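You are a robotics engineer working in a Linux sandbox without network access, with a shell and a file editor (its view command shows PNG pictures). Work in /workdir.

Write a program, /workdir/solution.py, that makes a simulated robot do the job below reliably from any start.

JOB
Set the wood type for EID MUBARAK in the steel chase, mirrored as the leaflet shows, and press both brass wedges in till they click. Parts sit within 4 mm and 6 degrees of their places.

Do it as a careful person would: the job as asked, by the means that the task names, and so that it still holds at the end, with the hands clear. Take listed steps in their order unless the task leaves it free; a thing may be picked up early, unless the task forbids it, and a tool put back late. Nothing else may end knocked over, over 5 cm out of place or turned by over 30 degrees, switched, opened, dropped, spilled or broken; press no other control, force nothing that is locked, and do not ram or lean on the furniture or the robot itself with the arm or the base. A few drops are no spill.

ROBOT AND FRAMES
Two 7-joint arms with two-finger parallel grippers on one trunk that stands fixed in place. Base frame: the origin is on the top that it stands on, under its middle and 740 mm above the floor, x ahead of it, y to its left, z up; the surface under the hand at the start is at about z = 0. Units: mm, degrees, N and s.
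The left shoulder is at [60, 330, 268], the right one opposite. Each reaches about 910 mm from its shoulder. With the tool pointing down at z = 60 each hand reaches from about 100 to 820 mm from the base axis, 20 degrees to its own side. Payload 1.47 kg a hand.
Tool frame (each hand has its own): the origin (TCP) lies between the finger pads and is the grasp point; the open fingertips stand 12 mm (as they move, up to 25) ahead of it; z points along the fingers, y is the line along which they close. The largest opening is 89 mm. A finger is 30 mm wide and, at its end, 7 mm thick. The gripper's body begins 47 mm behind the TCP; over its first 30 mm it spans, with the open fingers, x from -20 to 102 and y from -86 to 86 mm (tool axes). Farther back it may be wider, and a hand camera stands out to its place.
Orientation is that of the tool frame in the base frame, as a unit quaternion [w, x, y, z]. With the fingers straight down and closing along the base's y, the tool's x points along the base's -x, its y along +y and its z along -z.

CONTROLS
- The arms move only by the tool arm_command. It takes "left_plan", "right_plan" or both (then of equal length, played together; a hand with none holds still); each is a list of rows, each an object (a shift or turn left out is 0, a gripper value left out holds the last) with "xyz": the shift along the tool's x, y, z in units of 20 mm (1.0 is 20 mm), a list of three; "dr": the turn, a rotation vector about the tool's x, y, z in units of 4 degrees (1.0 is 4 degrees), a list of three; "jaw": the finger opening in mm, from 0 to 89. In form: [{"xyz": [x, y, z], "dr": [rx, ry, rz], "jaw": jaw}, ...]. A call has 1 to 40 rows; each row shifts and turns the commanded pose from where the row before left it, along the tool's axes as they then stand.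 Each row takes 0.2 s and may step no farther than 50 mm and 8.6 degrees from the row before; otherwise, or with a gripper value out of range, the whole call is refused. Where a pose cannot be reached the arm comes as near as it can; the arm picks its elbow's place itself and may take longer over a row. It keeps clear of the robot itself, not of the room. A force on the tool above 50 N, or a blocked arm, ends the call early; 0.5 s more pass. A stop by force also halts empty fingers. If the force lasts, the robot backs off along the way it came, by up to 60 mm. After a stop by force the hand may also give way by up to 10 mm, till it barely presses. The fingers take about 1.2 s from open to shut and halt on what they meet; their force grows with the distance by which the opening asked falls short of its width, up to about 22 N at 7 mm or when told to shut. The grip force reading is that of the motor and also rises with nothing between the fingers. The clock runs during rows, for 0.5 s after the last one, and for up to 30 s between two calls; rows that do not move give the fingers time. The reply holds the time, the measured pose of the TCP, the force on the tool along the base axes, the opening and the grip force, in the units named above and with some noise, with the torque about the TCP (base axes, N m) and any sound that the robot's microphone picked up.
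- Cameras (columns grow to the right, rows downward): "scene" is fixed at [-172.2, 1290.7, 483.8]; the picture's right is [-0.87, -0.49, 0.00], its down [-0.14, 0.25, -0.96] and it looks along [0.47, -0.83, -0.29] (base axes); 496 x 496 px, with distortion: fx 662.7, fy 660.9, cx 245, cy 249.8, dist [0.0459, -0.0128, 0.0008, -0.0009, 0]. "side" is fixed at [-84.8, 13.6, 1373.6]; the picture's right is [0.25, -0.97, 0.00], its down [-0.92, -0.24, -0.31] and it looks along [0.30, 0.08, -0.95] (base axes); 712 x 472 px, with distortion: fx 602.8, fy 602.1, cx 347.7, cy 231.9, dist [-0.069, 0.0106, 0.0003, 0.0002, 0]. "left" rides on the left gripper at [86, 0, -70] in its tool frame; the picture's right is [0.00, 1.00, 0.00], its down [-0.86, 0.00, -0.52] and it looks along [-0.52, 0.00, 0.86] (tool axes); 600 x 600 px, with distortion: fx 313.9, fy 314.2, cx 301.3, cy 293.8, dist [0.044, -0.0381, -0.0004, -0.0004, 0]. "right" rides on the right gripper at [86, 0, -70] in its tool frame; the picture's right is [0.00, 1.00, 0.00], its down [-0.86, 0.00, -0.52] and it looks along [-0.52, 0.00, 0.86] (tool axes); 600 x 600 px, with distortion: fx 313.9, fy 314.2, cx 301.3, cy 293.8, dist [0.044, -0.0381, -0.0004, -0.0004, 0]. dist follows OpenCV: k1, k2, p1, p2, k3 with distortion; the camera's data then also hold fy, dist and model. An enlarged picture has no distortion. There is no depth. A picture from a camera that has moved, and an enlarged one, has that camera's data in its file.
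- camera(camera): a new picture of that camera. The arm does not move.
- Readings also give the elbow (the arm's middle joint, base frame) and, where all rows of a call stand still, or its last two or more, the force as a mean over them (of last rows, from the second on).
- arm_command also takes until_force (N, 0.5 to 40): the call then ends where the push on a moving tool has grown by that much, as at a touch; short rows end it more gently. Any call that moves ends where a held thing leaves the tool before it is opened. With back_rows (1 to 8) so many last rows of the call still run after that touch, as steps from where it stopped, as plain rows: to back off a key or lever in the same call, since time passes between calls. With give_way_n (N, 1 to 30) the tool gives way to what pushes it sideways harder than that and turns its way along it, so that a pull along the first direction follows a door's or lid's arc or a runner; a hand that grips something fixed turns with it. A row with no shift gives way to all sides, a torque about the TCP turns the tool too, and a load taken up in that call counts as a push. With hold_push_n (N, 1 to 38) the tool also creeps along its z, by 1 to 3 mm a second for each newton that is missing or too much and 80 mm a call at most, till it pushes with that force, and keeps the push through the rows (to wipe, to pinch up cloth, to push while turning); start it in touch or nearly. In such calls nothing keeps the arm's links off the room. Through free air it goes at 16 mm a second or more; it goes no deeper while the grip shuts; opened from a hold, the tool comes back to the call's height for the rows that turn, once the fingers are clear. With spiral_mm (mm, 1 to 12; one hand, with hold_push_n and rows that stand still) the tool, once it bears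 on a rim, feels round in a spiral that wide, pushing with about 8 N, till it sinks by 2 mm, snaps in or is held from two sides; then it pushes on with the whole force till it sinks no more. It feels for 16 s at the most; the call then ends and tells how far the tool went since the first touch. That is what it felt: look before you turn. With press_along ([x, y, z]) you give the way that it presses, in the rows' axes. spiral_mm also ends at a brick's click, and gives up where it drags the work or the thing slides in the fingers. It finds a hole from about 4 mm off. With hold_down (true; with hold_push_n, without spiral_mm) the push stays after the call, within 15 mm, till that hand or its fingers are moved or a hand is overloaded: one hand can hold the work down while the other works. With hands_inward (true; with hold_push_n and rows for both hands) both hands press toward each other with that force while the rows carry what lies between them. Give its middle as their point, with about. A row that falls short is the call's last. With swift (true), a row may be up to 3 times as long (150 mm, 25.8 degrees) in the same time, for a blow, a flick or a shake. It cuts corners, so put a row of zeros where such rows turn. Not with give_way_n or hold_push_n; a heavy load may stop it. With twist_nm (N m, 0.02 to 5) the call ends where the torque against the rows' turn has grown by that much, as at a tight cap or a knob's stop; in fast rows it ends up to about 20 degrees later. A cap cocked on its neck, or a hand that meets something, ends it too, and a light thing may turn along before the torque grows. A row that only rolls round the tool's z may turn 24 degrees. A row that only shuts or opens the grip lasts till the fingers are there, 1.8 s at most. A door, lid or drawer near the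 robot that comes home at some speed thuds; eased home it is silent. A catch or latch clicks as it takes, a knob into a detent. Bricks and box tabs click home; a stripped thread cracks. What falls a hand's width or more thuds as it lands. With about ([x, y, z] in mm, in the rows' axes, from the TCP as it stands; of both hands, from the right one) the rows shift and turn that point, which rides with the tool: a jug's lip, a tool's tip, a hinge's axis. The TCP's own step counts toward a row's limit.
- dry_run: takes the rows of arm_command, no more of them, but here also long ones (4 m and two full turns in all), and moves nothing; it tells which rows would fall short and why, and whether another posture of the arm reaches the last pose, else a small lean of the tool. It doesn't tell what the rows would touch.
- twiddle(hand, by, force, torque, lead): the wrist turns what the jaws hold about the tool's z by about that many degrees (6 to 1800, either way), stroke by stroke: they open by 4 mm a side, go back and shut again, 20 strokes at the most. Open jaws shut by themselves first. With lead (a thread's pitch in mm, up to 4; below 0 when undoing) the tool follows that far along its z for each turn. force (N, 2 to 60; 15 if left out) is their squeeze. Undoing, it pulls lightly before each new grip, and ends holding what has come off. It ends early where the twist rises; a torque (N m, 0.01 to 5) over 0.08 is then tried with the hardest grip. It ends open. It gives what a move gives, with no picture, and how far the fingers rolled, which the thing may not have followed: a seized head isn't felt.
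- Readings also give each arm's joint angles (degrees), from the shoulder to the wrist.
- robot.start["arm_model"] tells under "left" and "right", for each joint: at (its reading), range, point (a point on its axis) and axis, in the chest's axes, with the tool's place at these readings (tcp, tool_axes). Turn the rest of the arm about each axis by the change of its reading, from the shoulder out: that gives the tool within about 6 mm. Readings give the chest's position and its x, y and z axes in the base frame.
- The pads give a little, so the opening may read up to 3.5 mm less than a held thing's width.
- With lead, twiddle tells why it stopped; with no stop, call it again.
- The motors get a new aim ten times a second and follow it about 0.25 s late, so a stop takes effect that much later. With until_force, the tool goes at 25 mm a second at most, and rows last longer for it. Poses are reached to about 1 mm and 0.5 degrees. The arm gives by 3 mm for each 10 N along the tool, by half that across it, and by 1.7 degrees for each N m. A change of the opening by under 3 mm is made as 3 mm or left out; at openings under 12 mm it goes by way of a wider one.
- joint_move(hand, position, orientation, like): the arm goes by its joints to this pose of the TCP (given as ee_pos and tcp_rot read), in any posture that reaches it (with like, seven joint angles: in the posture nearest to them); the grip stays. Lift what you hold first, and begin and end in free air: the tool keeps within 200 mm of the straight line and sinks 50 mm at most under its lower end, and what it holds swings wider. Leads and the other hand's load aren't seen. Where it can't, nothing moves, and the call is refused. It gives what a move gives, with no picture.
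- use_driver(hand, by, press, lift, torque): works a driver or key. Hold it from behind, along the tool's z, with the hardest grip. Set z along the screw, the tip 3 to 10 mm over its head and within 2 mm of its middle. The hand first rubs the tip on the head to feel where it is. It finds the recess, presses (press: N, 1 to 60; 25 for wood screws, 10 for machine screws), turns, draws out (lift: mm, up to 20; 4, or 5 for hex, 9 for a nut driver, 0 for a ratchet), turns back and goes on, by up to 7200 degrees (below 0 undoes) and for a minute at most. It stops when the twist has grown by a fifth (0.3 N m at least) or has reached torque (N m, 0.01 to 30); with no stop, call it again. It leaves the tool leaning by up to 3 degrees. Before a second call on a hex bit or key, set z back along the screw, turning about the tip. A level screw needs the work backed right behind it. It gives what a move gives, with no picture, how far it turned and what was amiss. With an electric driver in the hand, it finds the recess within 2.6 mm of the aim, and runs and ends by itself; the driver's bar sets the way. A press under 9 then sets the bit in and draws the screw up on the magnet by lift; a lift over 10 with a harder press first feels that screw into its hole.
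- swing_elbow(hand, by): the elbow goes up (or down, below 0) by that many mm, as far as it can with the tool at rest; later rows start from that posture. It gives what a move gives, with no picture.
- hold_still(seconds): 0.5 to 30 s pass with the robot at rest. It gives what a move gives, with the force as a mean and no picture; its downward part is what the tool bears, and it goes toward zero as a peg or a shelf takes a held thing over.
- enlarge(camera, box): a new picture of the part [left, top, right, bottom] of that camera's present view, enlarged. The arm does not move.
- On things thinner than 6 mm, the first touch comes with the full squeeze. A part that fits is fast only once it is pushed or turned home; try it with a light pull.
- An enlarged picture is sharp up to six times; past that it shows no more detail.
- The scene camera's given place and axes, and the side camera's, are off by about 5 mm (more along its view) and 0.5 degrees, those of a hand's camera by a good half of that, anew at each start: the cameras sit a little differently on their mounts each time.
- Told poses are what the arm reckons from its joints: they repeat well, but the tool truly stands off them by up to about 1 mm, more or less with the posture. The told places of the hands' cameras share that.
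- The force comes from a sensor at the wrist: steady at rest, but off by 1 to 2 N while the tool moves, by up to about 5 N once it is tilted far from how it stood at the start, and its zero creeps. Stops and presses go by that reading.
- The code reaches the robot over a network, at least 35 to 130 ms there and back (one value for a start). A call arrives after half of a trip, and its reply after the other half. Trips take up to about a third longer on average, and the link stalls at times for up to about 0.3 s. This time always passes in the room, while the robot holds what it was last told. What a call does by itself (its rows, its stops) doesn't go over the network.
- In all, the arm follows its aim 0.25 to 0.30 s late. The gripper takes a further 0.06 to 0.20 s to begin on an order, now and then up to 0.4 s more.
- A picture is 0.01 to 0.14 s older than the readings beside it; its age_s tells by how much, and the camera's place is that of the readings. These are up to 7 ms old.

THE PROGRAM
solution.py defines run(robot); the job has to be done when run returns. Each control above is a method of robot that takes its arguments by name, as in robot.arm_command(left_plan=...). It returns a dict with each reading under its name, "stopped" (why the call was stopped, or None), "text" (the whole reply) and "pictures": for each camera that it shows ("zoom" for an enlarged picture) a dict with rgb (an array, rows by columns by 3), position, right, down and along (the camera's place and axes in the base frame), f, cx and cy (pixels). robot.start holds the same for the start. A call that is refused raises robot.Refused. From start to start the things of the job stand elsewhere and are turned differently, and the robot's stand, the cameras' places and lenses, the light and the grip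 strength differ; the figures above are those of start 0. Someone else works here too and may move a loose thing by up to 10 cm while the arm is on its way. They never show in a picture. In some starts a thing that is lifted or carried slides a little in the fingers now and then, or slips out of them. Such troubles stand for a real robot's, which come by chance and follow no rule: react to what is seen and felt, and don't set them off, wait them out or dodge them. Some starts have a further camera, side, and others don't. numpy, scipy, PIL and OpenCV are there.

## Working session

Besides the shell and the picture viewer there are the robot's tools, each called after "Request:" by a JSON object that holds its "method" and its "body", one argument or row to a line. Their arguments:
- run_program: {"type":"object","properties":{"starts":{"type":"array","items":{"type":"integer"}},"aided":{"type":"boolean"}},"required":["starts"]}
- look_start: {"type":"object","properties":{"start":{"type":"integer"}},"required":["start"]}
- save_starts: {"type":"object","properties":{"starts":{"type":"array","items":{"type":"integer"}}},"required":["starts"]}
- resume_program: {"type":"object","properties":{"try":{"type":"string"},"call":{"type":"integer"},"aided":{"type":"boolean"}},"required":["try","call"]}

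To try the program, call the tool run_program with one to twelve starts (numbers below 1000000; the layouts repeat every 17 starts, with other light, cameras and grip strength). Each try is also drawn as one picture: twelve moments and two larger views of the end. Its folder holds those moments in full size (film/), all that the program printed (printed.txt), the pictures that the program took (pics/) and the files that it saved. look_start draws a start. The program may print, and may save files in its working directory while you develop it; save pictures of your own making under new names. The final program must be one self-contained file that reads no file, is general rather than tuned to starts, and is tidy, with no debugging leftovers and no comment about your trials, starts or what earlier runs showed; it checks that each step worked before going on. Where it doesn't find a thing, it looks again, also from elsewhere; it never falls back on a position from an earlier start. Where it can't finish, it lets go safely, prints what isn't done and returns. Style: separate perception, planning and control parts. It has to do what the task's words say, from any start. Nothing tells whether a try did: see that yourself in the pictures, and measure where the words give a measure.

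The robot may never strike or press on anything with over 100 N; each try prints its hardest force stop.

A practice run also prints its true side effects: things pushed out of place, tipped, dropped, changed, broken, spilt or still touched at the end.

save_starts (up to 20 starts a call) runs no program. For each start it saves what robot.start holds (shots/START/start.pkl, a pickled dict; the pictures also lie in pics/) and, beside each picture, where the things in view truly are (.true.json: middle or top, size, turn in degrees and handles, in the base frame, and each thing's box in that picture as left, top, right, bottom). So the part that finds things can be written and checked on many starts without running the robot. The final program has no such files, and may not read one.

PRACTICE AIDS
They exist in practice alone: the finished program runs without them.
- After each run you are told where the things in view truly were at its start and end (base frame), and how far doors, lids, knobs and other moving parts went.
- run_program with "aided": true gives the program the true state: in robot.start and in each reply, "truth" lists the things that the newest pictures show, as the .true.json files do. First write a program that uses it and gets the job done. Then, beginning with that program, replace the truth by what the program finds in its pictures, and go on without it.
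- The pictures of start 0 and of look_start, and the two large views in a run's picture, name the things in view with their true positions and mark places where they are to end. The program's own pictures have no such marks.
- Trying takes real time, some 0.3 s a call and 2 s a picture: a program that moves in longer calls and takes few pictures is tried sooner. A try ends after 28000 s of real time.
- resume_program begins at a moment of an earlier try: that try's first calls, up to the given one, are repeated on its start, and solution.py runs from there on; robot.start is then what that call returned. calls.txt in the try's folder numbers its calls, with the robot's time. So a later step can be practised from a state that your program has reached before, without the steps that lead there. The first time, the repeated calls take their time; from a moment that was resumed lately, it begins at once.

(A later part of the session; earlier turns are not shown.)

View /tmp/a.png

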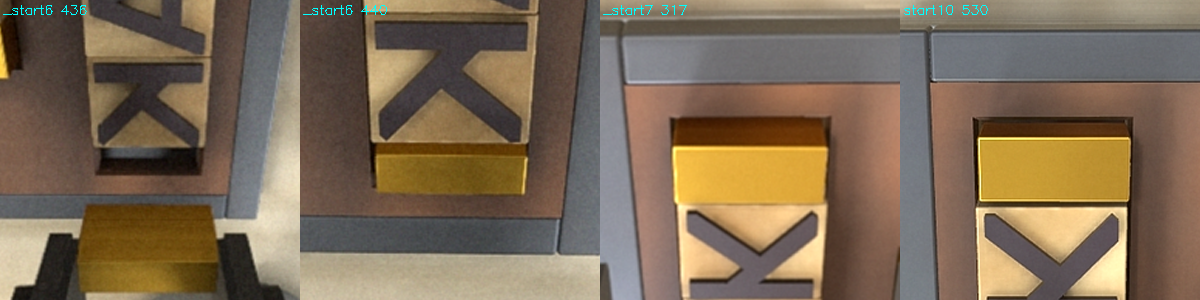

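```bash
cd /workdir && wc -l src/*.py && cat src/00_head.py && cat src/10_perception.py
```

```text
   174 src/00_head.py
   267 src/10_perception.py
   301 src/11_finding.py
   183 src/12_scene.py
   169 src/20_arm.py
   169 src/21_space.py
   262 src/22_steps.py
   101 src/30_control.py
   399 src/40_job.py
  2025 total
"""Sets the mirrored wood type for EID MUBARAK in the chase and locks both lines with the wedges.

The file has five parts: the shapes of the things, perception, planning, control and the job.
Units are mm, degrees, N and s. A pose is a 4 x 4 matrix, in the base frame unless said otherwise.
"""
import copy
import heapq
import itertools
from collections import namedtuple

import cv2
import numpy as np
from scipy.spatial import Delaunay
from scipy.spatial.transform import Rotation

# ======================================================================================
# Geometry, and the shapes of the things
# ======================================================================================

X, Y, Z = np.eye(3)
Box = namedtuple("Box", "pose half")


def unit(v):
    return v / np.maximum(np.linalg.norm(v, axis=-1, keepdims=True), 1e-9)


def dot(a, b):
    return np.sum(a * b, -1)


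def swing(axis, a, b):
    """The angle about an axis that takes a to b."""
    return np.degrees(np.arctan2(dot(axis, np.cross(a, b)), dot(a, b) - dot(a, axis) * dot(b, axis)))


def pose_of(place=(0, 0, 0), axes=np.eye(3)):
    pose = np.eye(4)
    pose[:3, :3], pose[:3, 3] = axes, place
    return pose


def shift(x=0.0, y=0.0, z=0.0):
    return pose_of((x, y, z))


def turn(axis, angle):
    return pose_of(axes=Rotation.from_rotvec(np.multiply(axis, angle), degrees=True).as_matrix())


def flat(x, y, z, yaw):
    return shift(x, y, z) @ turn(Z, yaw)


def inverse(pose):
    return pose_of(-pose[:3, :3].T @ pose[:3, 3], pose[:3, :3].T)


def apply(pose, points):
    return np.asarray(points) @ pose[:3, :3].T + pose[:3, 3]


def turn_vector(axes):
    return Rotation.from_matrix(axes[..., :3, :3]).as_rotvec(degrees=True)


def distance(a, b):
    return float(np.linalg.norm(a[:3, 3] - b[:3, 3]))


def angle_between(a, b):
    return float(np.linalg.norm(turn_vector(a[:3, :3].T @ b[:3, :3])))


def yaw_of(pose):
    return float(np.degrees(np.arctan2(pose[1, 0], pose[0, 0])))


def grid(*axes):
    return np.stack(np.meshgrid(*axes, indexing="ij"), -1).astype(float)


def corners(box):
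    return apply(box.pose, grid(*[(-1, 1)] * 3).reshape(-1, 3) * box.half)


def box_distance(box, points):
    """Distance of points from a box; below zero inside it."""
    over = np.abs((points - box.pose[:3, 3]) @ box.pose[:3, :3]) - box.half
    return np.linalg.norm(np.maximum(over, 0), axis=-1) + np.minimum(over.max(-1), 0)


def rectangle(half_x, half_y, y=0.0):
    return [(half_x, y - half_y), (half_x, y + half_y), (-half_x, y + half_y), (-half_x, y - half_y)]


def arc(x, radius, start, end):
    return [(x + radius * np.cos(a), radius * np.sin(a)) for a in np.radians(np.linspace(start, end, 21))]


def mirror_x(half):
    return half + [(-x, y) for x, y in half[::-1] if x]


def mirror_y(half):
    return half + [(x, -y) for x, y in half[::-1] if y]


# The raised faces of the type as they are to be seen from above: an outline, then its holes.
GLYPHS = {
    "crescent": [arc(-1.8, 14.6, -129, 129) + arc(-8.1, 11.6, 104, -104)[1:-1]],
    "star": [mirror_x([(0, 13.9), (4.2, 4.2), (14.7, 3.1), (6.8, -3.8), (9.1, -14.1), (0, -8.7)])],
    "E": [[(-9.5, 15), (9.5, 15), (9.5, -15), (-9.5, -15), (-9.5, -9.8), (4.3, -9.8), (4.3, -2), (-5.3, -2),
           (-5.3, 3.2), (4.3, 3.2), (4.3, 9.8), (-9.5, 9.8)]],
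    "I": [rectangle(2.6, 15)],
    "D": [mirror_y([(11.5, 15), (-1.3, 15), (-5.3, 13.8), (-8.8, 10.2), (-10.9, 5.3), (-11.5, 0)]),
          mirror_y([(6.3, 9.8), (-0.3, 9.8), (-2.3, 9.3), (-4.4, 7.2), (-5.7, 4), (-6.3, 0)])],
    "M": [mirror_x([(0, -1.3), (10.9, 15), (16, 15), (16, -15), (10.8, -15), (10.8, 5), (0, -10.9)])],
    "U": [mirror_x([(0, -9.8), (3.2, -9), (5, -7.7), (6.5, -5.7), (7.1, -3.2), (7.1, 15), (12.3, 15),
                    (12.3, -3.9), (11.4, -8.1), (8.5, -12), (4.7, -14.2), (0, -15)])],
    "B": [[(10.7, 15), (1, 15), (-2.6, 14.4), (-5.8, 12.6), (-8.1, 9.8), (-8.8, 6.1), (-8.1, 3.3), (-6.9, 1.5),
           (-8.1, 0.4), (-10.2, -2.8), (-10.7, -6.1), (-10, -9.5), (-7.6, -12.5), (-4.2, -14.4), (0.4, -15),
           (10.7, -15)],
          [(5.5, -1.9), (5.5, -9.8), (-0.4, -9.8), (-2.8, -9.3), (-5.1, -7.2), (-5.4, -5.5), (-4, -3), (-0.8, -1.8)],
          [(5.5, 9.8), (5.5, 3.4), (1.3, 3.3), (-2.3, 4.5), (-3.4, 6.4), (-2.1, 8.8), (1.3, 9.8)]],
    "A": [mirror_x([(3.1, 15), (13.5, -13), (13.5, -15), (8.7, -15), (6.1, -8.6)]), mirror_x([(0, 8), (4.2, -3.3)])],
    "R": [[(11.3, 15), (-0.1, 15), (-3.5, 14.4), (-6.8, 12.6), (-9.2, 9.7), (-10.2, 5.6), (-9.4, 2.4), (-6.9, -0.9),
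           (-3.8, -3.1), (-11.2, -12.6), (-11.2, -15), (-6.3, -15), (2.7, -3.5), (6, -3.5), (6, -15), (11.3, -15)],
          [(6, 9.8), (6, 1.8), (0.2, 1.8), (-2.4, 2.5), (-4.6, 4.7), (-4.8, 6.1), (-3.4, 8.5), (0.2, 9.8)]],
    "K": [[(-11.6, 15), (-12.7, 13.5), (-0.8, 1.9), (-12.7, -12.5), (-12.7, -15), (-7.7, -15), (3.3, -2.1),
           (7.6, -5.9), (7.6, -15), (12.8, -15), (12.8, 15), (7.6, 15), (7.6, 1.8), (-6.7, 15)]],
}
RELIEF = 2.0
WIDTHS = {"crescent": 31.0, "E": 22.0, "I": 13.0, "D": 26.0, "star": 33.0, "M": 34.7, "U": 27.5, "B": 24.5,
          "A": 30.0, "R": 25.0, "K": 28.4, "wedge": 15.0}
HALF = {kind: np.array([width / 2, 17.0, 10.5 if kind == "wedge" else 11.5]) for kind, width in WIDTHS.items()}
WEDGE_CORNERS = np.array([(side * x, y, z) for side in (-1, 1) for y in (-16.7, 16.7)
                          for x, z in ((7.3, 10.2), (7.3, -2.7), (4.7, -10.2))])

# The chase's frame lies on the table under its middle; x runs along the lines, toward their beginning.
CHASE_HALF = np.array([130.0, 68.0, 7.5])
CHASE_BED = (118.6, 56.3)
CHASE_FLOOR, CHASE_TOP = 5.0, 15.0
SLOT_HALF_WIDTH, CHAMFER = 17.6, 1.0
Line = namedtuple("Line", "y half_length kinds")
LINES = (Line(28.0, 71.1, ("crescent", "E", "I", "D", "star", "wedge")),
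         Line(-28.0, 109.2, ("M", "U", "B", "A", "R", "A", "K", "wedge")))

Slot = namedtuple("Slot", "kind line pose")


def slots_of(line):
    """The places of a line's parts in the chase's frame, from its beginning on."""
    widths = np.array([WIDTHS[kind] for kind in line.kinds])
    gap = (2 * line.half_length - widths.sum()) / (len(widths) + 1)
    middles = line.half_length - np.cumsum(widths + gap) + widths / 2
    return [Slot(kind, line, shift(x, line.y, CHASE_FLOOR + HALF[kind][2])) for kind, x in zip(line.kinds, middles)]


SLOTS = [slot for line in LINES for slot in slots_of(line)]
CHASE_WALLS = [Box(shift(x, y, CHASE_TOP / 2), np.array([half_x, half_y, CHASE_TOP / 2]) - CHAMFER / 2)
               for line in LINES for side in (-1, 1)
               for x, y, half_x, half_y in ((0, line.y + side * (SLOT_HALF_WIDTH + 10), CHASE_HALF[0], 10),
                                            (side * (line.half_length + 10), line.y, 10, 20))]

BOARD_HALF = np.array([130.0, 67.5, 4.0])

# The leaflet's frame lies at the middle of its foot; the sheet leans back toward y.
LEAFLET_SIZE, LEAFLET_LEAN = (420.0, 310.0), 30.0
# Its print: left, right, bottom, top, and the brightness against the paper's.
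LEAFLET_PRINT = ((-185, 185, 282, 300, 0.65), (-188, -82, 196, 245, 0.3), (-58, 62, 22, 88, 0.3),
                 (75, 195, 19, 83, 0.3), (-66, 50, 192, 238, 0.55), (78, 200, 190, 238, 0.55),
                 (-172, -67, 98, 146, 0.55), (-66, 32, 110, 163, 0.55), (82, 188, 107, 162, 0.55),
                 (-150, -67, 15, 82, 0.55))


# ======================================================================================
# Perception
# ======================================================================================

def brightness(rgb):
    return np.log(rgb.sum(-1) + 30)


def yellowness(rgb):
    return (rgb[..., 1] - rgb[..., 2]) / (rgb[..., 1] + rgb[..., 2] + 12)


def brassiness(rgb):
    """High on brass, also where it shines white."""
    return yellowness(rgb) + 0.006 * np.maximum(rgb[..., :2].min(-1) - 215, 0)


def warmth(rgb):
    """High on wood, nil on steel and felt."""
    return (rgb[..., 0] - rgb[..., 2]) / (rgb[..., 0] + rgb[..., 2] + 12)


def redness(rgb):
    return (rgb[..., 0] - rgb[..., 1]) / (rgb[..., 0] + rgb[..., 1] + 12)


def woodiness(rgb):
    return np.log(np.maximum(rgb[..., 0] + rgb[..., 1] - 1.3 * rgb[..., 2], 0) + 25)


class Picture:
    """A picture with its camera. The blockers are boxes that hide what lies behind them."""

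    def __init__(self, data, pose=None, blockers=()):
        self.rgb = data["rgb"].astype(np.float32)
        self.pose = self.told_pose(data) if pose is None else pose
        self.focal = np.array([data["f"], data.get("fy", data["f"])])
        self.centre = np.array([data["cx"], data["cy"]])
        self.dist = data.get("dist", np.zeros(5))
        self.size = np.array(self.rgb.shape[1::-1])
        self.blockers = list(blockers)

    @staticmethod
    def told_pose(data):
        axes = np.column_stack([data["right"], data["down"], data["along"]])
        return pose_of(data["position"], Rotation.from_matrix(axes).as_matrix())

    @property
    def eye(self):
        return self.pose[:3, 3]

    def project(self, points):
        local = (points - self.eye) @ self.pose[:3, :3]
        depth = np.maximum(local[..., 2], 1e-3)
        x, y = local[..., 0] / depth, local[..., 1] / depth
        k1, k2, p1, p2, _ = self.dist
        r2 = np.minimum(x * x + y * y, 2.0)
        k = 1 + r2 * (k1 + k2 * r2)
        bent = np.stack([x * k + 2 * p1 * x * y + p2 * r2, y * k + 2 * p2 * x * y + p1 * r2], -1)
        return np.clip(bent * self.focal + self.centre, -1e4, 1e4)

    def sees(self, points, blockers=()):
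        pixels = self.project(points)
        seen = ((pixels > 1) & (pixels < self.size - 2)).all(-1)
        for box in self.blockers + list(blockers):
            seen[seen] = ~hides(box, self.eye, points[seen])
        return seen

    def colours(self, points, blur=0.0):
        """The colours seen at a two-dimensional array of points."""
        pixels = self.project(points).astype(np.float32)
        rgb = cv2.GaussianBlur(self.rgb, (0, 0), blur) if blur > 0.4 else self.rgb
        return cv2.remap(rgb, pixels, None, cv2.INTER_LINEAR, borderMode=cv2.BORDER_REPLICATE)

    def pixel_size(self, point):
        return max(abs((point - self.eye) @ self.pose[:3, 2]), 30) / self.focal[0]


def hides(box, eye, points):
    """Whether the box lies between the eye and each of the points."""
    start = (eye - box.pose[:3, 3]) @ box.pose[:3, :3]
    way = (points - eye) @ box.pose[:3, :3] + 1e-9
    a, b = (-box.half - start) / way, (box.half - start) / way
    return np.maximum(np.minimum(a, b).max(-1), 0) < np.minimum(np.maximum(a, b).min(-1), 1)


# ---- Fitting the edges of a shape to pictures ----

def along_outline(outline, spacing, solid_inside=True):
    """Points and tangents round a polygon, running so that the solid is on their left."""
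    a = np.array(outline, float)
    b = np.roll(a, -1, 0)
    if ((a[:, 0] * b[:, 1] - a[:, 1] * b[:, 0]).sum() > 0) != solid_inside:
        a, b = b, a
    return along_edges(np.pad(a, ((0, 0), (0, 1))), np.pad(b, ((0, 0), (0, 1))), spacing)


def along_edges(starts, ends, spacing):
    counts = np.maximum(np.round(np.linalg.norm(ends - starts, axis=1) / spacing), 1).astype(int)
    points = [a + np.outer((np.arange(n) + 0.75) / (n + 0.5), b - a) for a, b, n in zip(starts, ends, counts)]
    return np.vstack(points), np.repeat(unit(ends - starts), counts, 0)


class Walls:
    """Upright walls between two colours. Each has an outline, whether the solid lies inside that, the
    profile (outward, z) of its side, and 1 if the colour's measure rises away from the solid, else -1."""

    def __init__(self, measure, step, spacing, walls):
        self.measure, self.step = measure, step
        rims, tangents, signs = [], [], []
        for outline, solid_inside, profile, sign in walls:
            points, tangent = along_outline(outline, spacing, solid_inside)
            profile = list(profile) + [profile[0]] * (3 - len(profile))
            rims.append(np.stack([points + out * np.cross(tangent, Z) + z * Z for out, z in profile], 1))
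            tangents.append(tangent)
            signs.append(np.full(len(points), sign))
        self.rims, self.tangents, self.signs = map(np.concatenate, (rims, tangents, signs))

    def edges(self, eye):
        """Of each wall, the rim that bounds the solid as seen from the eye."""
        rays = unit(self.rims - eye)
        outward = np.cross(rays[:, 0], self.tangents)
        outermost = np.einsum("nki,ni->nk", rays, outward).argmax(1)
        return self.rims[np.arange(len(rays)), outermost], self.tangents, self.signs


class Glyph(Walls):
    """A block's raised glyph, as far as it is seen against the block's own wood."""

    def __init__(self, kind):
        top = HALF[kind][2]
        super().__init__(woodiness, 0.3, 1.5, [(outline, k == 0, [(0, top), (0, top - RELIEF)], 1)
                                               for k, outline in enumerate(GLYPHS[kind])])
        self.wood = Box(shift(z=-RELIEF / 2), HALF[kind] - RELIEF / 2 * Z)

    def edges(self, eye):
        points, tangents, signs = super().edges(eye)
        beside = points + 0.8 * unit(np.cross(points - eye, tangents))
        backed = hides(self.wood, eye, 2 * beside - eye) & (eye[2] > points[:, 2])
        return points[backed], tangents[backed], signs[backed]


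class Silhouette:
    """A convex body whose colour's measure is higher than that of its surroundings."""

    def __init__(self, measure, step, spacing, vertices):
        self.measure, self.step, self.spacing, self.vertices = measure, step, spacing, vertices

    def edges(self, eye):
        ahead = unit(-eye)
        right = unit(np.cross(ahead, np.eye(3)[np.abs(ahead).argmin()]))
        rays = self.vertices - eye
        seen = np.column_stack([rays @ right, rays @ np.cross(right, ahead)]) / (rays @ ahead)[:, None]
        ring = self.vertices[cv2.convexHull(seen.astype(np.float32) * 1e3, returnPoints=False).ravel()]
        points, tangents = along_edges(ring, np.roll(ring, -1, 0), self.spacing)
        return points, tangents, np.full(len(points), -1)


class Strokes:
    """Straight edges, with the solid on their left. Without a measure, any change of colour counts."""

    def __init__(self, measure, step, spacing, starts, ends):
        self.measure, self.step = measure, step
        self.points, self.tangents = along_edges(np.array(starts, float), np.array(ends, float), spacing)

    def edges(self, eye):
        return self.points, self.tangents, np.ones(len(self.points))


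def face_rim(kind):
    """The edges of the wooden face that a block's glyph stands on."""
    rim = np.array([(x, y, HALF[kind][2] - RELIEF) for x, y in rectangle(*HALF[kind][:2])])
    return Strokes(None, 0.05, 1.5, rim, np.roll(rim, -1, 0))


def finger_rims():
    """What a hand's camera sees of the edges of its wide open fingers, in the tool frame."""
    starts = np.array([(-14.3, 44.4, 6.1), (11.7, 44.4, 10.6), (15.2, 50.5, 10.1), (15.7, 51.4, -2.9)])
    ends = np.array([(-14.3, 44.4, -23.9), (-10.3, 44.4, 10.6), (15.2, 47, 10.1), (15.7, 51.4, 7.1)])
    return Strokes(brightness, 0.3, 1.0, np.vstack([starts, ends * (1, -1, 1)]), np.vstack([ends, starts * (1, -1, 1)]))


SHAPES = {kind: Glyph(kind) for kind in GLYPHS}
SHAPES["wedge"] = Silhouette(brassiness, 0.2, 1.2, WEDGE_CORNERS)
SHAPES["board"] = Walls(warmth, 0.1, 8, [(rectangle(*BOARD_HALF[:2]), True, [(0, 8)], 1)])
SHAPES["chase"] = Walls(warmth, 0.1, 3.5, [
    (rectangle(*CHASE_HALF[:2]), True, [(0, CHASE_TOP), (0, 0)], 1),
    (rectangle(*CHASE_BED), True, [(0, CHASE_TOP)], -1),
    *[(rectangle(line.half_length, SLOT_HALF_WIDTH, line.y), False,
       [(-CHAMFER, CHASE_TOP), (0, CHASE_TOP - CHAMFER), (0, CHASE_FLOOR)], -1) for line in LINES]])

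Fit = namedtuple("Fit", "pose hits seen error weakest firmness")
Edges = namedtuple("Edges", "points normals offsets weights glare")
# How far a guess may be off along and about x, y and z.
LEVEL = (30, 30, 0.4, 0.1, 0.1, 30)
NEAR_LEVEL = (30, 30, 1.0, 0.3, 0.3, 30)
LEANING = (30, 30, 1.0, 15, 15, 30)
FREE = (30, 30, 8, 15, 15, 30)
GLARE_SPREAD = 0.3


def find_edges(picture, shape, pose, reach, blockers):
    """For the shape's edge points in view: how far across them the picture shows such an edge, how
    clearly, and how far a pixel's glare from its brighter side would shift it."""
    points, tangents, signs = shape.edges(apply(inverse(pose), picture.eye))
    points, tangents = apply(pose, points), tangents @ pose[:3, :3].T
    seen = picture.sees(points, blockers)
    points, tangents, signs = points[seen], tangents[seen], signs[seen]
    normals = unit(np.cross(points - picture.eye, tangents))
    if not len(points):
        return Edges(points, normals, *np.zeros((3, 0)))
    pixel = picture.pixel_size(pose[:3, 3])
    step = max(reach / 8, 0.55 * pixel)
    count = int(np.ceil(reach / step)) + 4
    across = points[:, None] + normals[:, None] * (np.arange(-count, count + 1) * step)[:, None]
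    rgb = sum(picture.colours(across + tangents[:, None] * side) for side in (-0.4, 0, 0.4)) / 3
    before, after = (rgb[:, :-6] + rgb[:, 1:-5]) / 2, (rgb[:, 5:-1] + rgb[:, 6:]) / 2
    if shape.measure:
        contrast = signs[:, None] * (shape.measure(after) - shape.measure(before)) / shape.step
    else:
        contrast = np.linalg.norm(np.log((after + 10) / (before + 10)), axis=-1) / 2 / shape.step
    slope = np.linalg.norm(rgb[:, 4:-2] - rgb[:, 2:-4] + (rgb[:, 5:-1] - rgb[:, 1:-5]) / 2, axis=-1)
    response = slope * np.clip(contrast, 0, 1)
    places = np.arange(3 - count, count - 2) * step
    best = (response * np.exp(-0.5 * (places / max(reach, 2 * step)) ** 2))[:, 1:-1].argmax(1) + 1
    rows = np.arange(len(best))
    a, b, c = (response[rows, best + k] for k in (-1, 0, 1))
    offsets = places[best] + step * np.clip((a - c) / np.minimum(2 * (a - 2 * b + c), -1e-6), -1, 1)
    glare = pixel * np.tanh(2 * (brightness(before) - brightness(after))[rows, best])
    return Edges(points, normals, offsets, np.clip(2 * contrast[rows, best] - 0.5, 0, 1), glare)


def fit(pictures, shape, guess, spread, reach=3.0, blockers=(), axes=np.eye(3)):
    """Moves the shape from the guess onto its edges in the pictures. The spread tells how far the
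    guess may be off along and about the axes."""
    pose, stiffness = guess, np.r_[spread, GLARE_SPREAD] ** -2.0
    finest = max(0.6, 1.5 * min(picture.pixel_size(guess[:3, 3]) for picture in pictures))
    for span in [reach] * 2 + list(np.geomspace(max(reach, finest), finest, 5)[1:]) + [finest]:
        found = [find_edges(picture, shape, pose, span, blockers) for picture in pictures]
        points, normals, offsets, weights, glare = map(np.concatenate, zip(*found))
        if weights.sum() < 8:
            return Fit(guess, 0.0, len(weights), finest, 0.0, 0.0)
        rows = np.column_stack([normals @ axes, np.radians(np.cross(points - pose[:3, 3], normals) @ axes), glare])
        so_far = np.r_[(pose[:3, 3] - guess[:3, 3]) @ axes, turn_vector(pose @ inverse(guess)) @ axes, 0]
        change = np.zeros(7)
        for _ in range(3):
            trust = weights / (1 + ((offsets - rows @ change) / (0.35 * span)) ** 2) ** 2 / (0.6 * span) ** 2
            change = np.linalg.solve((rows.T * trust) @ rows + np.diag(stiffness),
                                     (rows.T * trust) @ offsets - so_far * stiffness)
        pose = pose_of(pose[:3, 3] + axes @ change[:3], turn(axes @ change[3:6], 1)[:3, :3] @ pose[:3, :3])
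    left = np.abs(offsets - rows @ change)
    hits = weights * np.exp(-(left / (0.75 * finest)) ** 4)
    grip = (normals[:, :2].T * hits) @ normals[:, :2]
    borne_out = np.linalg.solve(normals[:, :2].T @ normals[:, :2] + np.eye(2), grip + np.eye(2))
    return Fit(pose, float(hits.sum()), len(hits), float(np.mean(np.minimum(left + finest * (1 - weights), finest))),
               float(np.linalg.eigvals(borne_out).real.min()), float(np.linalg.eigvalsh(grip)[0]))


def share(found):
    """The part of a fitted shape's edges in view that the pictures bear out."""
    return found.hits / max(found.seen, 25)


def merit(found):
    return found.hits - 1.5 * (found.seen - found.hits) - 2 * found.error * found.seen
```

```bash
cd /workdir && cat src/11_finding.py src/12_scene.py
```

```text
# ---- Finding the large things ----

TABLE_STEP = 8.0
TABLE = grid(np.arange(-80, 1200, TABLE_STEP), np.arange(-880, 960, TABLE_STEP), [0.0])[:, :, 0]


def agreement(picture, measure, points, values, yaws, mask=True):
    """For each yaw and place on the table: how well a pattern of values at points agrees with the picture."""
    rim = int(np.linalg.norm(points[:, :2], axis=1).max() / TABLE_STEP) + 2
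    layers = {}
    for z in np.unique(points[:, 2]):
        level = TABLE + z * Z
        seen = (picture.sees(level) & mask).astype(np.float32)
        value = measure(picture.colours(level, TABLE_STEP * picture.focal[0] / 1500)) * seen
        layers[z] = np.pad([seen, value, value ** 2], ((0, 0), (rim, rim), (rim, rim)))
    rows, columns = TABLE.shape[:2]
    scores = []
    for yaw in yaws:
        cells = np.round(apply(turn(Z, yaw), points)[:, :2] / TABLE_STEP).astype(int) + rim
        sums = {value: np.zeros((3, rows, columns), np.float32) for value in np.unique(values)}
        for (i, j), z, value in zip(cells, points[:, 2], values):
            sums[value] += layers[z][:, i:i + rows, j:j + columns]
        count, total, squares = sum(sums.values())
        count = np.maximum(count, 1)
        product = sum(value * part[1] for value, part in sums.items())
        pattern = sum(value * part[0] for value, part in sums.items())
        scatter = np.maximum(squares / count - (total / count) ** 2, 0) + 1e-3
        scores.append((product - pattern * total / count) / np.sqrt(scatter))
    return np.array(scores) / (len(values) * values.std())


def best_place(scores, yaws):
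    k, i, j = np.unravel_index(scores.argmax(), scores.shape)
    return flat(*TABLE[i, j], yaws[k])


def leaflet_pattern(spacing):
    width, height = LEAFLET_SIZE
    across, up = grid(np.arange(6 - width / 2, width / 2, 1.3 * spacing), np.arange(14, height, spacing)).reshape(-1, 2).T
    values = np.zeros(len(up))
    for left, right, bottom, top, shade in LEAFLET_PRINT:
        values[(across > left) & (across < right) & (up > bottom) & (up < top)] = np.log(shade)
    lean = np.radians(LEAFLET_LEAN)
    return np.column_stack([across, up * np.sin(lean), up * np.cos(lean)]), values


def refine_leaflet(pictures, pose):
    """The leaflet's pose near a guess, and how well its print then matches in each picture, up to 1."""
    points, values = leaflet_pattern(8)

    def matches(candidate):
        placed = apply(candidate, points)
        shades = [(brightness(picture.colours(placed[None]))[0], picture.sees(placed)) for picture in pictures]
        return np.array([np.corrcoef(shade[seen], values[seen])[0, 1] * np.sqrt(seen.mean())
                         if seen.mean() > 0.2 else 0 for shade, seen in shades]).clip(0)

    for size in (6, 6, 3, 3, 1.5):
        pose = max((pose @ flat(x, y, 0, yaw / 2.5) for x, y, yaw in grid(*[(0, -size, size)] * 3).reshape(-1, 3)),
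                   key=lambda candidate: np.sum(matches(candidate) ** 2))
    return pose, matches(pose)


def find_leaflet(pictures):
    """The leaflet's pose, or None."""
    yaws = np.arange(-165, -14, 7.5)
    scores = sum(agreement(picture, brightness, *leaflet_pattern(23), yaws).clip(0) ** 2 for picture in pictures)
    for _ in range(3):
        guess = best_place(scores, yaws)
        pose, matches = refine_leaflet(pictures, guess)
        if matches.max() > 0.5 and np.sum(matches ** 2) > 0.42:
            return pose
        scores[:, np.linalg.norm(TABLE - guess[:3, 3], axis=-1) < 40] = 0
    return None


FIRM = 5.0


def is_chase(found):
    return found.hits > 70 and share(found) > 0.55 and found.weakest > 0.35


def find_chase(picture, mask, blockers=()):
    """The chase's pose, or None."""
    points = grid((-126, -112, -90, -45, 0, 45, 90, 112, 126), (-63, -28, 0, 28, 63), [12]).reshape(-1, 3)
    in_slot = np.any([(points[:, 1] == line.y) & (np.abs(points[:, 0]) < line.half_length) for line in LINES], 0)
    in_bed = (np.abs(points[:, :2]) < CHASE_BED).all(1) & ~in_slot
    around = along_outline(rectangle(*CHASE_HALF[:2] + 14), 36)[0] + 12 * Z
    yaws = np.arange(0, 360, 6)
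    scores = (agreement(picture, redness, points, in_bed * 1.0, yaws, mask).clip(0)
              * agreement(picture, woodiness, np.vstack([points, around]),
                          np.r_[np.zeros(len(points)), np.ones(len(around))], yaws, mask).clip(0))
    fits = []
    for _ in range(4):
        guess = best_place(scores, yaws)
        scores[:, np.linalg.norm(TABLE - guess[:3, 3], axis=-1) < 14] = 0
        fits += [fit([picture], SHAPES["chase"], guess @ turn(Z, yaw), NEAR_LEVEL, 12.0, blockers) for yaw in (0, 180)]
    best = max(fits, key=lambda found: found.hits * found.weakest)
    turned_round = fit([picture], SHAPES["chase"], best.pose @ turn(Z, 180), NEAR_LEVEL, 3.0, blockers)
    is_sure = is_chase(best) and best.firmness > FIRM and best.hits > max(280, turned_round.hits + 15)
    return best.pose if is_sure else None


def find_boards(pictures, mask):
    inside = grid(np.linspace(-120, 120, 6), (-58, 0, 58), [8]).reshape(-1, 3)
    around = along_outline(rectangle(*BOARD_HALF[:2] + 12), 45)[0] + 8 * Z
    yaws = np.arange(0, 180, 6)
    scores = sum(agreement(p, warmth, np.vstack([inside, around]), np.r_[np.zeros(len(inside)), np.ones(len(around))],
                           yaws, mask).clip(0) ** 2 for p in pictures)
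    boards = []
    while scores.max() > 0.5 and len(boards) < 2:
        found = fit(pictures, SHAPES["board"], best_place(scores, yaws), NEAR_LEVEL, 12.0)
        scores[:, box_distance(Box(found.pose, BOARD_HALF), TABLE) < 50] = 0
        if share(found) > 0.2:
            boards.append(found.pose)
    return boards


# ---- Finding the type and the wedges ----

PATCH_STEP, PATCH_CELLS = 2.0, 21
TYPE_YAWS = np.arange(0, 360, 12)


def type_templates():
    """For each kind and yaw: a block's face as weights that add up to nil, and the cells that it covers."""
    faces, covers, fine = [], [], 8
    for (kind, outlines), yaw in itertools.product(GLYPHS.items(), TYPE_YAWS):
        drawn = []
        for polygons in (outlines, [rectangle(max(HALF[kind][0], 8.0), 17.5)]):
            canvas = np.zeros((PATCH_CELLS * fine,) * 2, np.float32)
            turned = [np.array(polygon) @ turn(Z, yaw)[:2, :2].T for polygon in polygons]
            cv2.fillPoly(canvas, [np.int32((p[:, ::-1] / PATCH_STEP + PATCH_CELLS / 2) * fine) for p in turned], 1.0)
            drawn.append(cv2.resize(canvas, (PATCH_CELLS,) * 2, interpolation=cv2.INTER_AREA))
        glyph, cover = cv2.GaussianBlur(drawn[0], (0, 0), 0.5).ravel(), drawn[1].ravel()
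        centred = np.average(glyph, weights=cover) - glyph
        faces.append(cover * centred / np.sqrt(np.sum(cover * centred ** 2) * cover.sum()))
        covers.append(cover / cover.sum())
    return np.array(faces).T, np.array(covers).T


TYPE_FACES, TYPE_COVERS = type_templates()


def match_type(picture, level, wanted):
    """The cells of a level grid that may hold a glyph, and their match with each kind at each yaw."""
    blur = 0.4 * PATCH_STEP / picture.pixel_size(level[wanted].mean(0))
    view = woodiness(picture.colours(level, blur))
    view -= view.mean()
    busy = cv2.blur(view ** 2, (13, 13)) - cv2.blur(view, (13, 13)) ** 2 > 0.08 ** 2
    windows = np.lib.stride_tricks.sliding_window_view(np.pad(view, PATCH_CELLS // 2, "edge"), (PATCH_CELLS,) * 2)
    patches = windows[wanted & busy].reshape(-1, PATCH_CELLS ** 2)
    scatter = np.maximum(patches ** 2 @ TYPE_COVERS - (patches @ TYPE_COVERS) ** 2, 0) + 0.08 ** 2
    return level[wanted & busy], (patches @ TYPE_FACES / np.sqrt(scatter)).reshape(-1, len(GLYPHS), len(TYPE_YAWS))


def level_grid(places, z, step):
    low, high = places.min(0) - 24, places.max(0) + 24
    return grid(np.arange(low[0], high[0], step), np.arange(low[1], high[1], step), [z])[:, :, 0]


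def cells_of(places):
    return tuple(np.clip(np.round((places[..., k] - TABLE[0, 0, k]) / TABLE_STEP).astype(int), 0, TABLE.shape[k] - 1)
                 for k in (0, 1))


def spot_type(picture, mask):
    """Places over the masked cells of the table that look like a glyph, the likeliest first."""
    level = level_grid(TABLE[mask], 26.0, PATCH_STEP)
    places, matches = match_type(picture, level, mask[cells_of(level)])
    scores = (matches.max(2) - 0.08 * (np.array(list(GLYPHS)) == "I")).max(1, initial=0)
    spots = []
    while scores.size and scores.max() > 0.55:
        spots.append((float(scores.max()), places[scores.argmax()]))
        scores[np.linalg.norm(places - spots[-1][1], axis=1) < 21] = 0
    return spots


def spot_brass(picture, mask):
    """Places over the masked cells of the table that have the colour and size of a wedge."""
    level = level_grid(TABLE[mask], 11.0, 1.5)
    rgb, wanted = picture.colours(level, 0.8), mask[cells_of(level)]
    yellow = yellowness(rgb)
    brass = (yellow > np.percentile(yellow[wanted], 70) + 0.22) & (rgb[..., 1] > 0.6 * rgb[..., 0])
    brass = cv2.morphologyEx((brass & picture.sees(level)).astype(np.uint8), cv2.MORPH_OPEN, np.ones((5, 5)))
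    count, labels = cv2.connectedComponents(brass)
    blobs = [labels == k for k in range(1, count)]
    return sorted(((float(yellow[blob].mean()), level[blob].mean(0)) for blob in blobs
                   if 200 < blob.sum() * 1.5 ** 2 < 2500 and wanted[blob].mean() > 0.3), key=lambda spot: -spot[0])


# ---- Telling what a thing is and how it lies ----

def body(kind, pose):
    return Box(pose, HALF[kind])


def lowest(kind, pose):
    return (apply(pose, WEDGE_CORNERS) if kind == "wedge" else corners(body(kind, pose)))[:, 2].min()


def level(pose, axis):
    """The orientation that a pose takes when one of its axes is turned upward by the shortest way."""
    up = pose[:3, :3] @ axis
    hinge = unit(np.cross(up, Z))
    return turn(hinge, swing(hinge, up, Z)) @ pose_of(axes=pose[:3, :3])


def upper_axis(pose):
    k = np.abs(pose[2, :3]).argmax()
    return np.eye(3)[k] * np.sign(pose[2, k])


def at_height(kind, pose, eye, floor):
    """The pose, moved along the line of sight until the part's lowest corner is at this height."""
    ray = pose[:3, 3] - eye
    return shift(*ray * (floor - lowest(kind, pose)) / ray[2]) @ pose


def settle(picture, kind, found, floors, blockers):
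    """Of the ways in which a freely fitted part can rest, the one that the picture bears out best.
    Its error is raised where that way is an unusual one."""
    up = upper_axis(found.pose)
    face = apply(found.pose, up * HALF[kind])
    lying = shift(*face) @ level(found.pose, up) @ shift(*-up * HALF[kind])
    ray, options = face - picture.eye, []
    for floor in floors:
        guess = shift(*ray * (floor - lowest(kind, lying)) / ray[2]) @ lying
        options.append(fit([picture], SHAPES[kind], guess, LEVEL, 2.0, blockers))
        if angle_between(lying, found.pose) > 5:
            guess = at_height(kind, found.pose, picture.eye, floor)
            leaning = fit([picture], SHAPES[kind], guess, LEANING, 1.5, blockers)
            options.append(leaning._replace(error=1.2 * leaning.error + 0.02 + 0.02 * (floor > 0)
                                            + 0.02 * max(abs(lowest(kind, leaning.pose) - floor) - 1, 0)))
    return min(options, key=lambda option: option.error)


def star_upright(picture, pose, blockers):
    """Of the five poses that look alike in a star's glyph, the one that fits its block."""
    centre = shift(0, -1.6, 0)
    poses = [pose @ centre @ turn(Z, 72 * k) @ inverse(centre) for k in range(5)]
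    rims = [find_edges(picture, face_rim("star"), candidate, 1.5, blockers) for candidate in poses]
    return poses[np.argmax([np.sum(rim.weights * np.exp(-(rim.offsets / 0.6) ** 2)) for rim in rims])]


def stands_alone(picture, pose):
    """Whether a bar is of ink, with plain wood beside it and nothing like it beyond its ends: so the
    glyph I differs from the stem of another glyph and from a shadow."""
    colours = picture.colours(apply(pose, grid((-5.3, 0, 5.3), np.arange(-13, 14, 2), [10])[:, :, 0]))
    beyond = picture.colours(apply(pose, grid((-20, 20), (-1, 0, 1), [11.5])[:, :, 0][..., [1, 0, 2]])).mean(1)
    ink, sides = np.median(colours[1], 0), colours[[0, 2]]
    wood = np.percentile(woodiness(sides) - woodiness(ink), 15, axis=1) > 0.25
    warmer = np.median(warmth(sides), 1) - warmth(ink) > 0.08
    ends = np.linalg.norm(np.log((beyond + 10) / (ink + 10)), axis=1) > 0.2
    return (wood & warmer).any() and ends.all()


def identify_type(picture, place, blockers):
    """The kind and the free fit of a glyph near a place; both are None where there is none."""
    around = level_grid(place[None] + [[-16], [16]], 26.0, PATCH_STEP)
    places, matches = match_type(picture, around, np.linalg.norm(around - place, axis=-1) < 13)
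    if not len(places):
        return None, None
    best, options = matches.max(0), []
    for _ in range(7):
        k, j = np.unravel_index(best.argmax(), best.shape)
        best[k, (j + np.arange(-2, 3)) % len(TYPE_YAWS)] = -1
        kind = list(GLYPHS)[k]
        if kind in ("star", "I"):
            best[k] = -1
        guess = flat(*places[matches[:, k, j].argmax()] - 11.5 * Z, TYPE_YAWS[j])
        options.append((kind, fit([picture], SHAPES[kind], guess, FREE, 4.0, blockers)))
    kind, found = max(options, key=lambda option: merit(option[1]))
    if share(found) < 0.85 or found.seen < 0.55 * len(SHAPES[kind].signs) or not -8 < lowest(kind, found.pose) < 32:
        return None, None
    if kind == "I" and not stands_alone(picture, found.pose):
        return None, None
    return kind, found._replace(pose=star_upright(picture, found.pose, blockers)) if kind == "star" else found


def wedge_fits(picture, place, floors, blockers):
    """Fits of a wedge near a place, one for each way that it may rest, the best first."""
    ways = (turn(Y, -90), 360), (np.eye(4), 180), (turn(Y, 180), 180), (turn(X, 90), 360)
    fits = [fit([picture], SHAPES["wedge"], flat(*place, yaw) @ way, (30, 30, 5, 15, 15, 30), 6.0, blockers)
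            for way, turns in ways for yaw in range(0, turns, 30)]
    distinct = []
    for found in sorted(fits, key=lambda found: found.error):
        if len(distinct) < 4 and all(found.pose[:3, 2] @ other.pose[:3, 2] < 0.9 for other in distinct):
            distinct.append(found)
    distinct.append(fit([picture], SHAPES["wedge"], distinct[0].pose @ turn(Y, 180), FREE, 2.5, blockers))
    return sorted((settle(picture, "wedge", found, floors, blockers) for found in distinct),
                  key=lambda found: found.error)


def is_clear_cut(fits):
    """Whether the best fit of a wedge leaves no doubt about its tapered end."""
    best = fits[0]
    return share(best) > 0.8 and all(other.error > 1.4 * best.error + 0.04 for other in fits
                                     if other.pose[:3, 2] @ best.pose[:3, 2] < 0.7)


# ---- What is known of the scene ----

SHARP = 0.75


class Part:
    """A block or a wedge. Of a wedge it may not be sure yet which end is the tapered one. The pose of
    a part that a hand has put down is known by feel."""

    def __init__(self, kind, pose, sure=True):
        self.kind, self.pose, self.sure = kind, pose, sure
        self.slot = None
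        self.held = self.felt = False


class Scene:
    def __init__(self):
        self.leaflet = self.chase = None
        self.boards, self.parts = [], []
        self.table_points, self.bumps = [], []

    def boxes(self, without=None):
        boxes = [body(part.kind, part.pose) for part in self.parts if part is not without and not part.held]
        boxes += [Box(board @ shift(z=BOARD_HALF[2]), BOARD_HALF) for board in self.boards]
        return boxes + ([] if self.chase is None else [Box(self.chase @ shift(z=CHASE_HALF[2]), CHASE_HALF)])

    def bodies(self, without=None):
        return [Box(part.pose, HALF[part.kind] + 0.3 * part.held - 0.2) for part in self.parts if part is not without]

    def blockers(self, place, without=None):
        """The things that may hide a part at a place."""
        walls = [] if self.chase is None else [Box(self.chase @ wall.pose, wall.half) for wall in CHASE_WALLS]
        return ([box for box in self.bodies(without) if box_distance(box, place) < 90]
                + [box for box in walls if box_distance(box, place) < 35])

    def loose(self, kind):
        return [part for part in self.parts if part.kind == kind and part.slot is None]

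    def in_slot(self, slot):
        return next((part for part in self.parts if part.slot is slot), None)

    def lacks(self, kind):
        return sum(part.kind == kind for part in self.parts) < sum(slot.kind == kind for slot in SLOTS)

    def is_complete(self):
        return self.chase is not None and not any(self.lacks(kind) for kind in HALF)

    def open_table(self):
        """The cells of the table's plane that are neither under the leaflet nor behind the wall."""
        x, y, _ = np.moveaxis(apply(inverse(self.leaflet), TABLE), -1, 0)
        return (y < WALL_BEHIND_LEAFLET) & ~((np.abs(x) < LEAFLET_SIZE[0] / 2) & (y > 0))

    def is_on_table(self, places):
        """Whether places lie between things that were seen standing on the table."""
        points = np.array(self.table_points + [corner[:2] for box in self.boxes() for corner in corners(box)])
        return Delaunay(points).find_simplex(places[:, :2]) >= 0

    def over_chase(self, places, rim=0.0):
        if self.chase is None:
            return np.zeros(np.shape(places)[:-1], bool)
        return (np.abs(apply(inverse(self.chase), places)[..., :2]) < CHASE_HALF[:2] + rim).all(-1)

    def floors(self, place):
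        floors = (0.0, 2 * BOARD_HALF[2])
        if self.over_chase(place, -10):
            return CHASE_FLOOR, CHASE_TOP
        return floors + (CHASE_TOP,) if self.over_chase(place, 10) else floors

    def well_seen(self, picture, balls, steepest=50.0):
        """The cells of the table over which a picture would show a part well; the balls hide some."""
        rays = TABLE + 20 * Z - picture.eye
        seen = self.open_table() & (np.linalg.norm(rays[..., :2], axis=-1) < -rays[..., 2] * np.tan(np.radians(steepest)))
        for offset in (20 * X, -20 * X, 20 * Y, -20 * Y):
            seen[seen] = picture.sees(TABLE[seen] + 20 * Z + offset, [body(p.kind, p.pose) for p in self.parts if p.held])
        ways, centres = unit(rays[seen]), balls[:, :3] - picture.eye
        along = np.clip(ways @ centres.T, 0, np.linalg.norm(rays[seen], axis=1)[:, None])
        seen[seen] = (np.sum(centres ** 2, 1) - 2 * along * (ways @ centres.T) + along ** 2 > (0.85 * balls[:, 3]) ** 2).all(1)
        return seen

    def follow_chase(self, picture, search=False):
        """Finds the chase anew in a picture, with what lies in it; tells whether it did."""
        pose = None
        if self.chase is not None:
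            guess = flat(*self.chase[:2, 3], 0, yaw_of(self.chase))
            found = fit([picture], SHAPES["chase"], guess, (2, 30, 1, 0.3, 0.3, 30), 5.0, self.bodies(), guess[:3, :3])
            unmoved = distance(found.pose, self.chase) < 4 and angle_between(found.pose, self.chase) < 1.5
            pose = found.pose if is_chase(found) and (unmoved or found.firmness > FIRM) else None
        if pose is None and search:
            pose = find_chase(picture, self.open_table(), [body(p.kind, p.pose) for p in self.parts if p.held])
        if pose is None:
            return False
        for part in self.parts:
            if self.over_chase(part.pose[:3, 3]) and not part.held:
                part.pose = pose @ inverse(self.chase) @ part.pose
        self.chase = pose
        return True

    def follow_part(self, picture, part):
        """Finds a part anew, near where it was thought to be; tells whether it did."""
        place, shape, least = part.pose[:3, 3], SHAPES[part.kind], 0.6 if part.kind == "wedge" else 0.8
        blockers = self.blockers(place, part)
        guesses = [part.pose, shift(*place) @ level(part.pose, upper_axis(part.pose))]
        if part.felt:
            found = min((fit([picture], shape, guess, (3, 3, 0.7, 1, 1, 3), 3.0, blockers) for guess in guesses),
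                        key=lambda option: option.error)
            part.felt = share(found) > least + 0.08
        if not part.felt:
            fits = [fit([picture], shape, guess, (10, 10, 4, 8, 8, 10), 5.0, blockers) for guess in guesses]
            found = settle(picture, part.kind, max(fits, key=merit), self.floors(place), blockers)
        if share(found) < least or angle_between(found.pose, part.pose) > 32:
            return False
        part.pose = found.pose
        return True

    def is_in_view(self, picture, part):
        points = apply(part.pose, SHAPES[part.kind].edges(apply(inverse(part.pose), picture.eye))[0])
        return len(points) > 30 and picture.sees(points, self.blockers(part.pose[:3, 3], part)).mean() > 0.6

    def unknown_spots(self, picture, mask):
        """Places in a picture that look like a part where none is known: whether of brass, and where."""
        if not mask.any():
            return []
        spots = [(True, place) for _, place in spot_brass(picture, mask)]
        spots += [(False, place) for score, place in spot_type(picture, mask) if score > 0.7 or not self.over_chase(place, 8)]
        known = [part for part in self.parts if not part.held]
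        return [(brass, place) for brass, place in spots
                if all(box_distance(body(part.kind, part.pose), place - 8 * Z * (not brass)) > 5 for part in known)]

    def identify(self, picture, brass, place):
        """Adds the part that a picture shows at a spot, if it shows one."""
        blockers, floors = self.blockers(place), self.floors(place)
        if brass:
            fits = wedge_fits(picture, place, floors, blockers)
            part, certain = Part("wedge", fits[0].pose, is_clear_cut(fits)), share(fits[0]) > 0.55
        else:
            kind, found = identify_type(picture, place, blockers)
            if kind is None:
                return None
            found = settle(picture, kind, found, floors, blockers)
            part, certain = Part(kind, found.pose), share(found) > 0.8
        if not certain or any(distance(other.pose, part.pose) < 11 for other in self.parts):
            return None
        if not self.lacks(part.kind) and (self.over_chase(place, 8) or not self.loose(part.kind)):
            return None
        self.parts.append(part)
        self.table_points.append(part.pose[:2, 3])
        return part

    def take_in(self, picture, mask):
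        """Brings the loose parts over the masked cells up to date with a sharp picture."""
        for part in list(self.parts):
            place = part.pose[:3, 3]
            if part.slot is None and not part.held and mask[cells_of(place)] and picture.pixel_size(place) < SHARP:
                if self.is_in_view(picture, part) and not self.follow_part(picture, part):
                    self.parts.remove(part)
        for brass, place in self.unknown_spots(picture, mask)[:6]:
            if picture.pixel_size(place) < SHARP:
                self.identify(picture, brass, place)

    def find_taper(self, picture, wedge):
        """Settles how a wedge lies, from a picture along its length."""
        place = wedge.pose[:3, 3]
        fits = wedge_fits(picture, place, self.floors(place), self.blockers(place, wedge))
        if share(fits[0]) > 0.6:
            wedge.pose, wedge.sure = fits[0].pose, is_clear_cut(fits)

    def follow_held(self, picture, part, tool):
        """Finds how a held part sits in the fingers; tells whether it did."""
        spread = (2, 0.5, 1.5, 0.7, 3, 0.7) if part.kind == "wedge" else (5, 0.5, 3, 0.7, 8, 1.5)
        found = max((fit([picture], SHAPES[part.kind], part.pose, spread, reach, axes=tool[:3, :3]) for reach in (2.5, 7.0)),
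                    key=merit)
        if share(found) < 0.65:
            return False
        part.pose = found.pose
        return True

    def misfit(self, part, slot):
        """How far a part is from its place: its shift in the chase's axes, and the angle."""
        goal = self.chase @ slot.pose
        turns = (0, 180) if part.kind in ("I", "wedge") else (0,)
        return (apply(inverse(goal), part.pose[:3, 3]), min(angle_between(goal @ turn(Z, a), part.pose) for a in turns))
```

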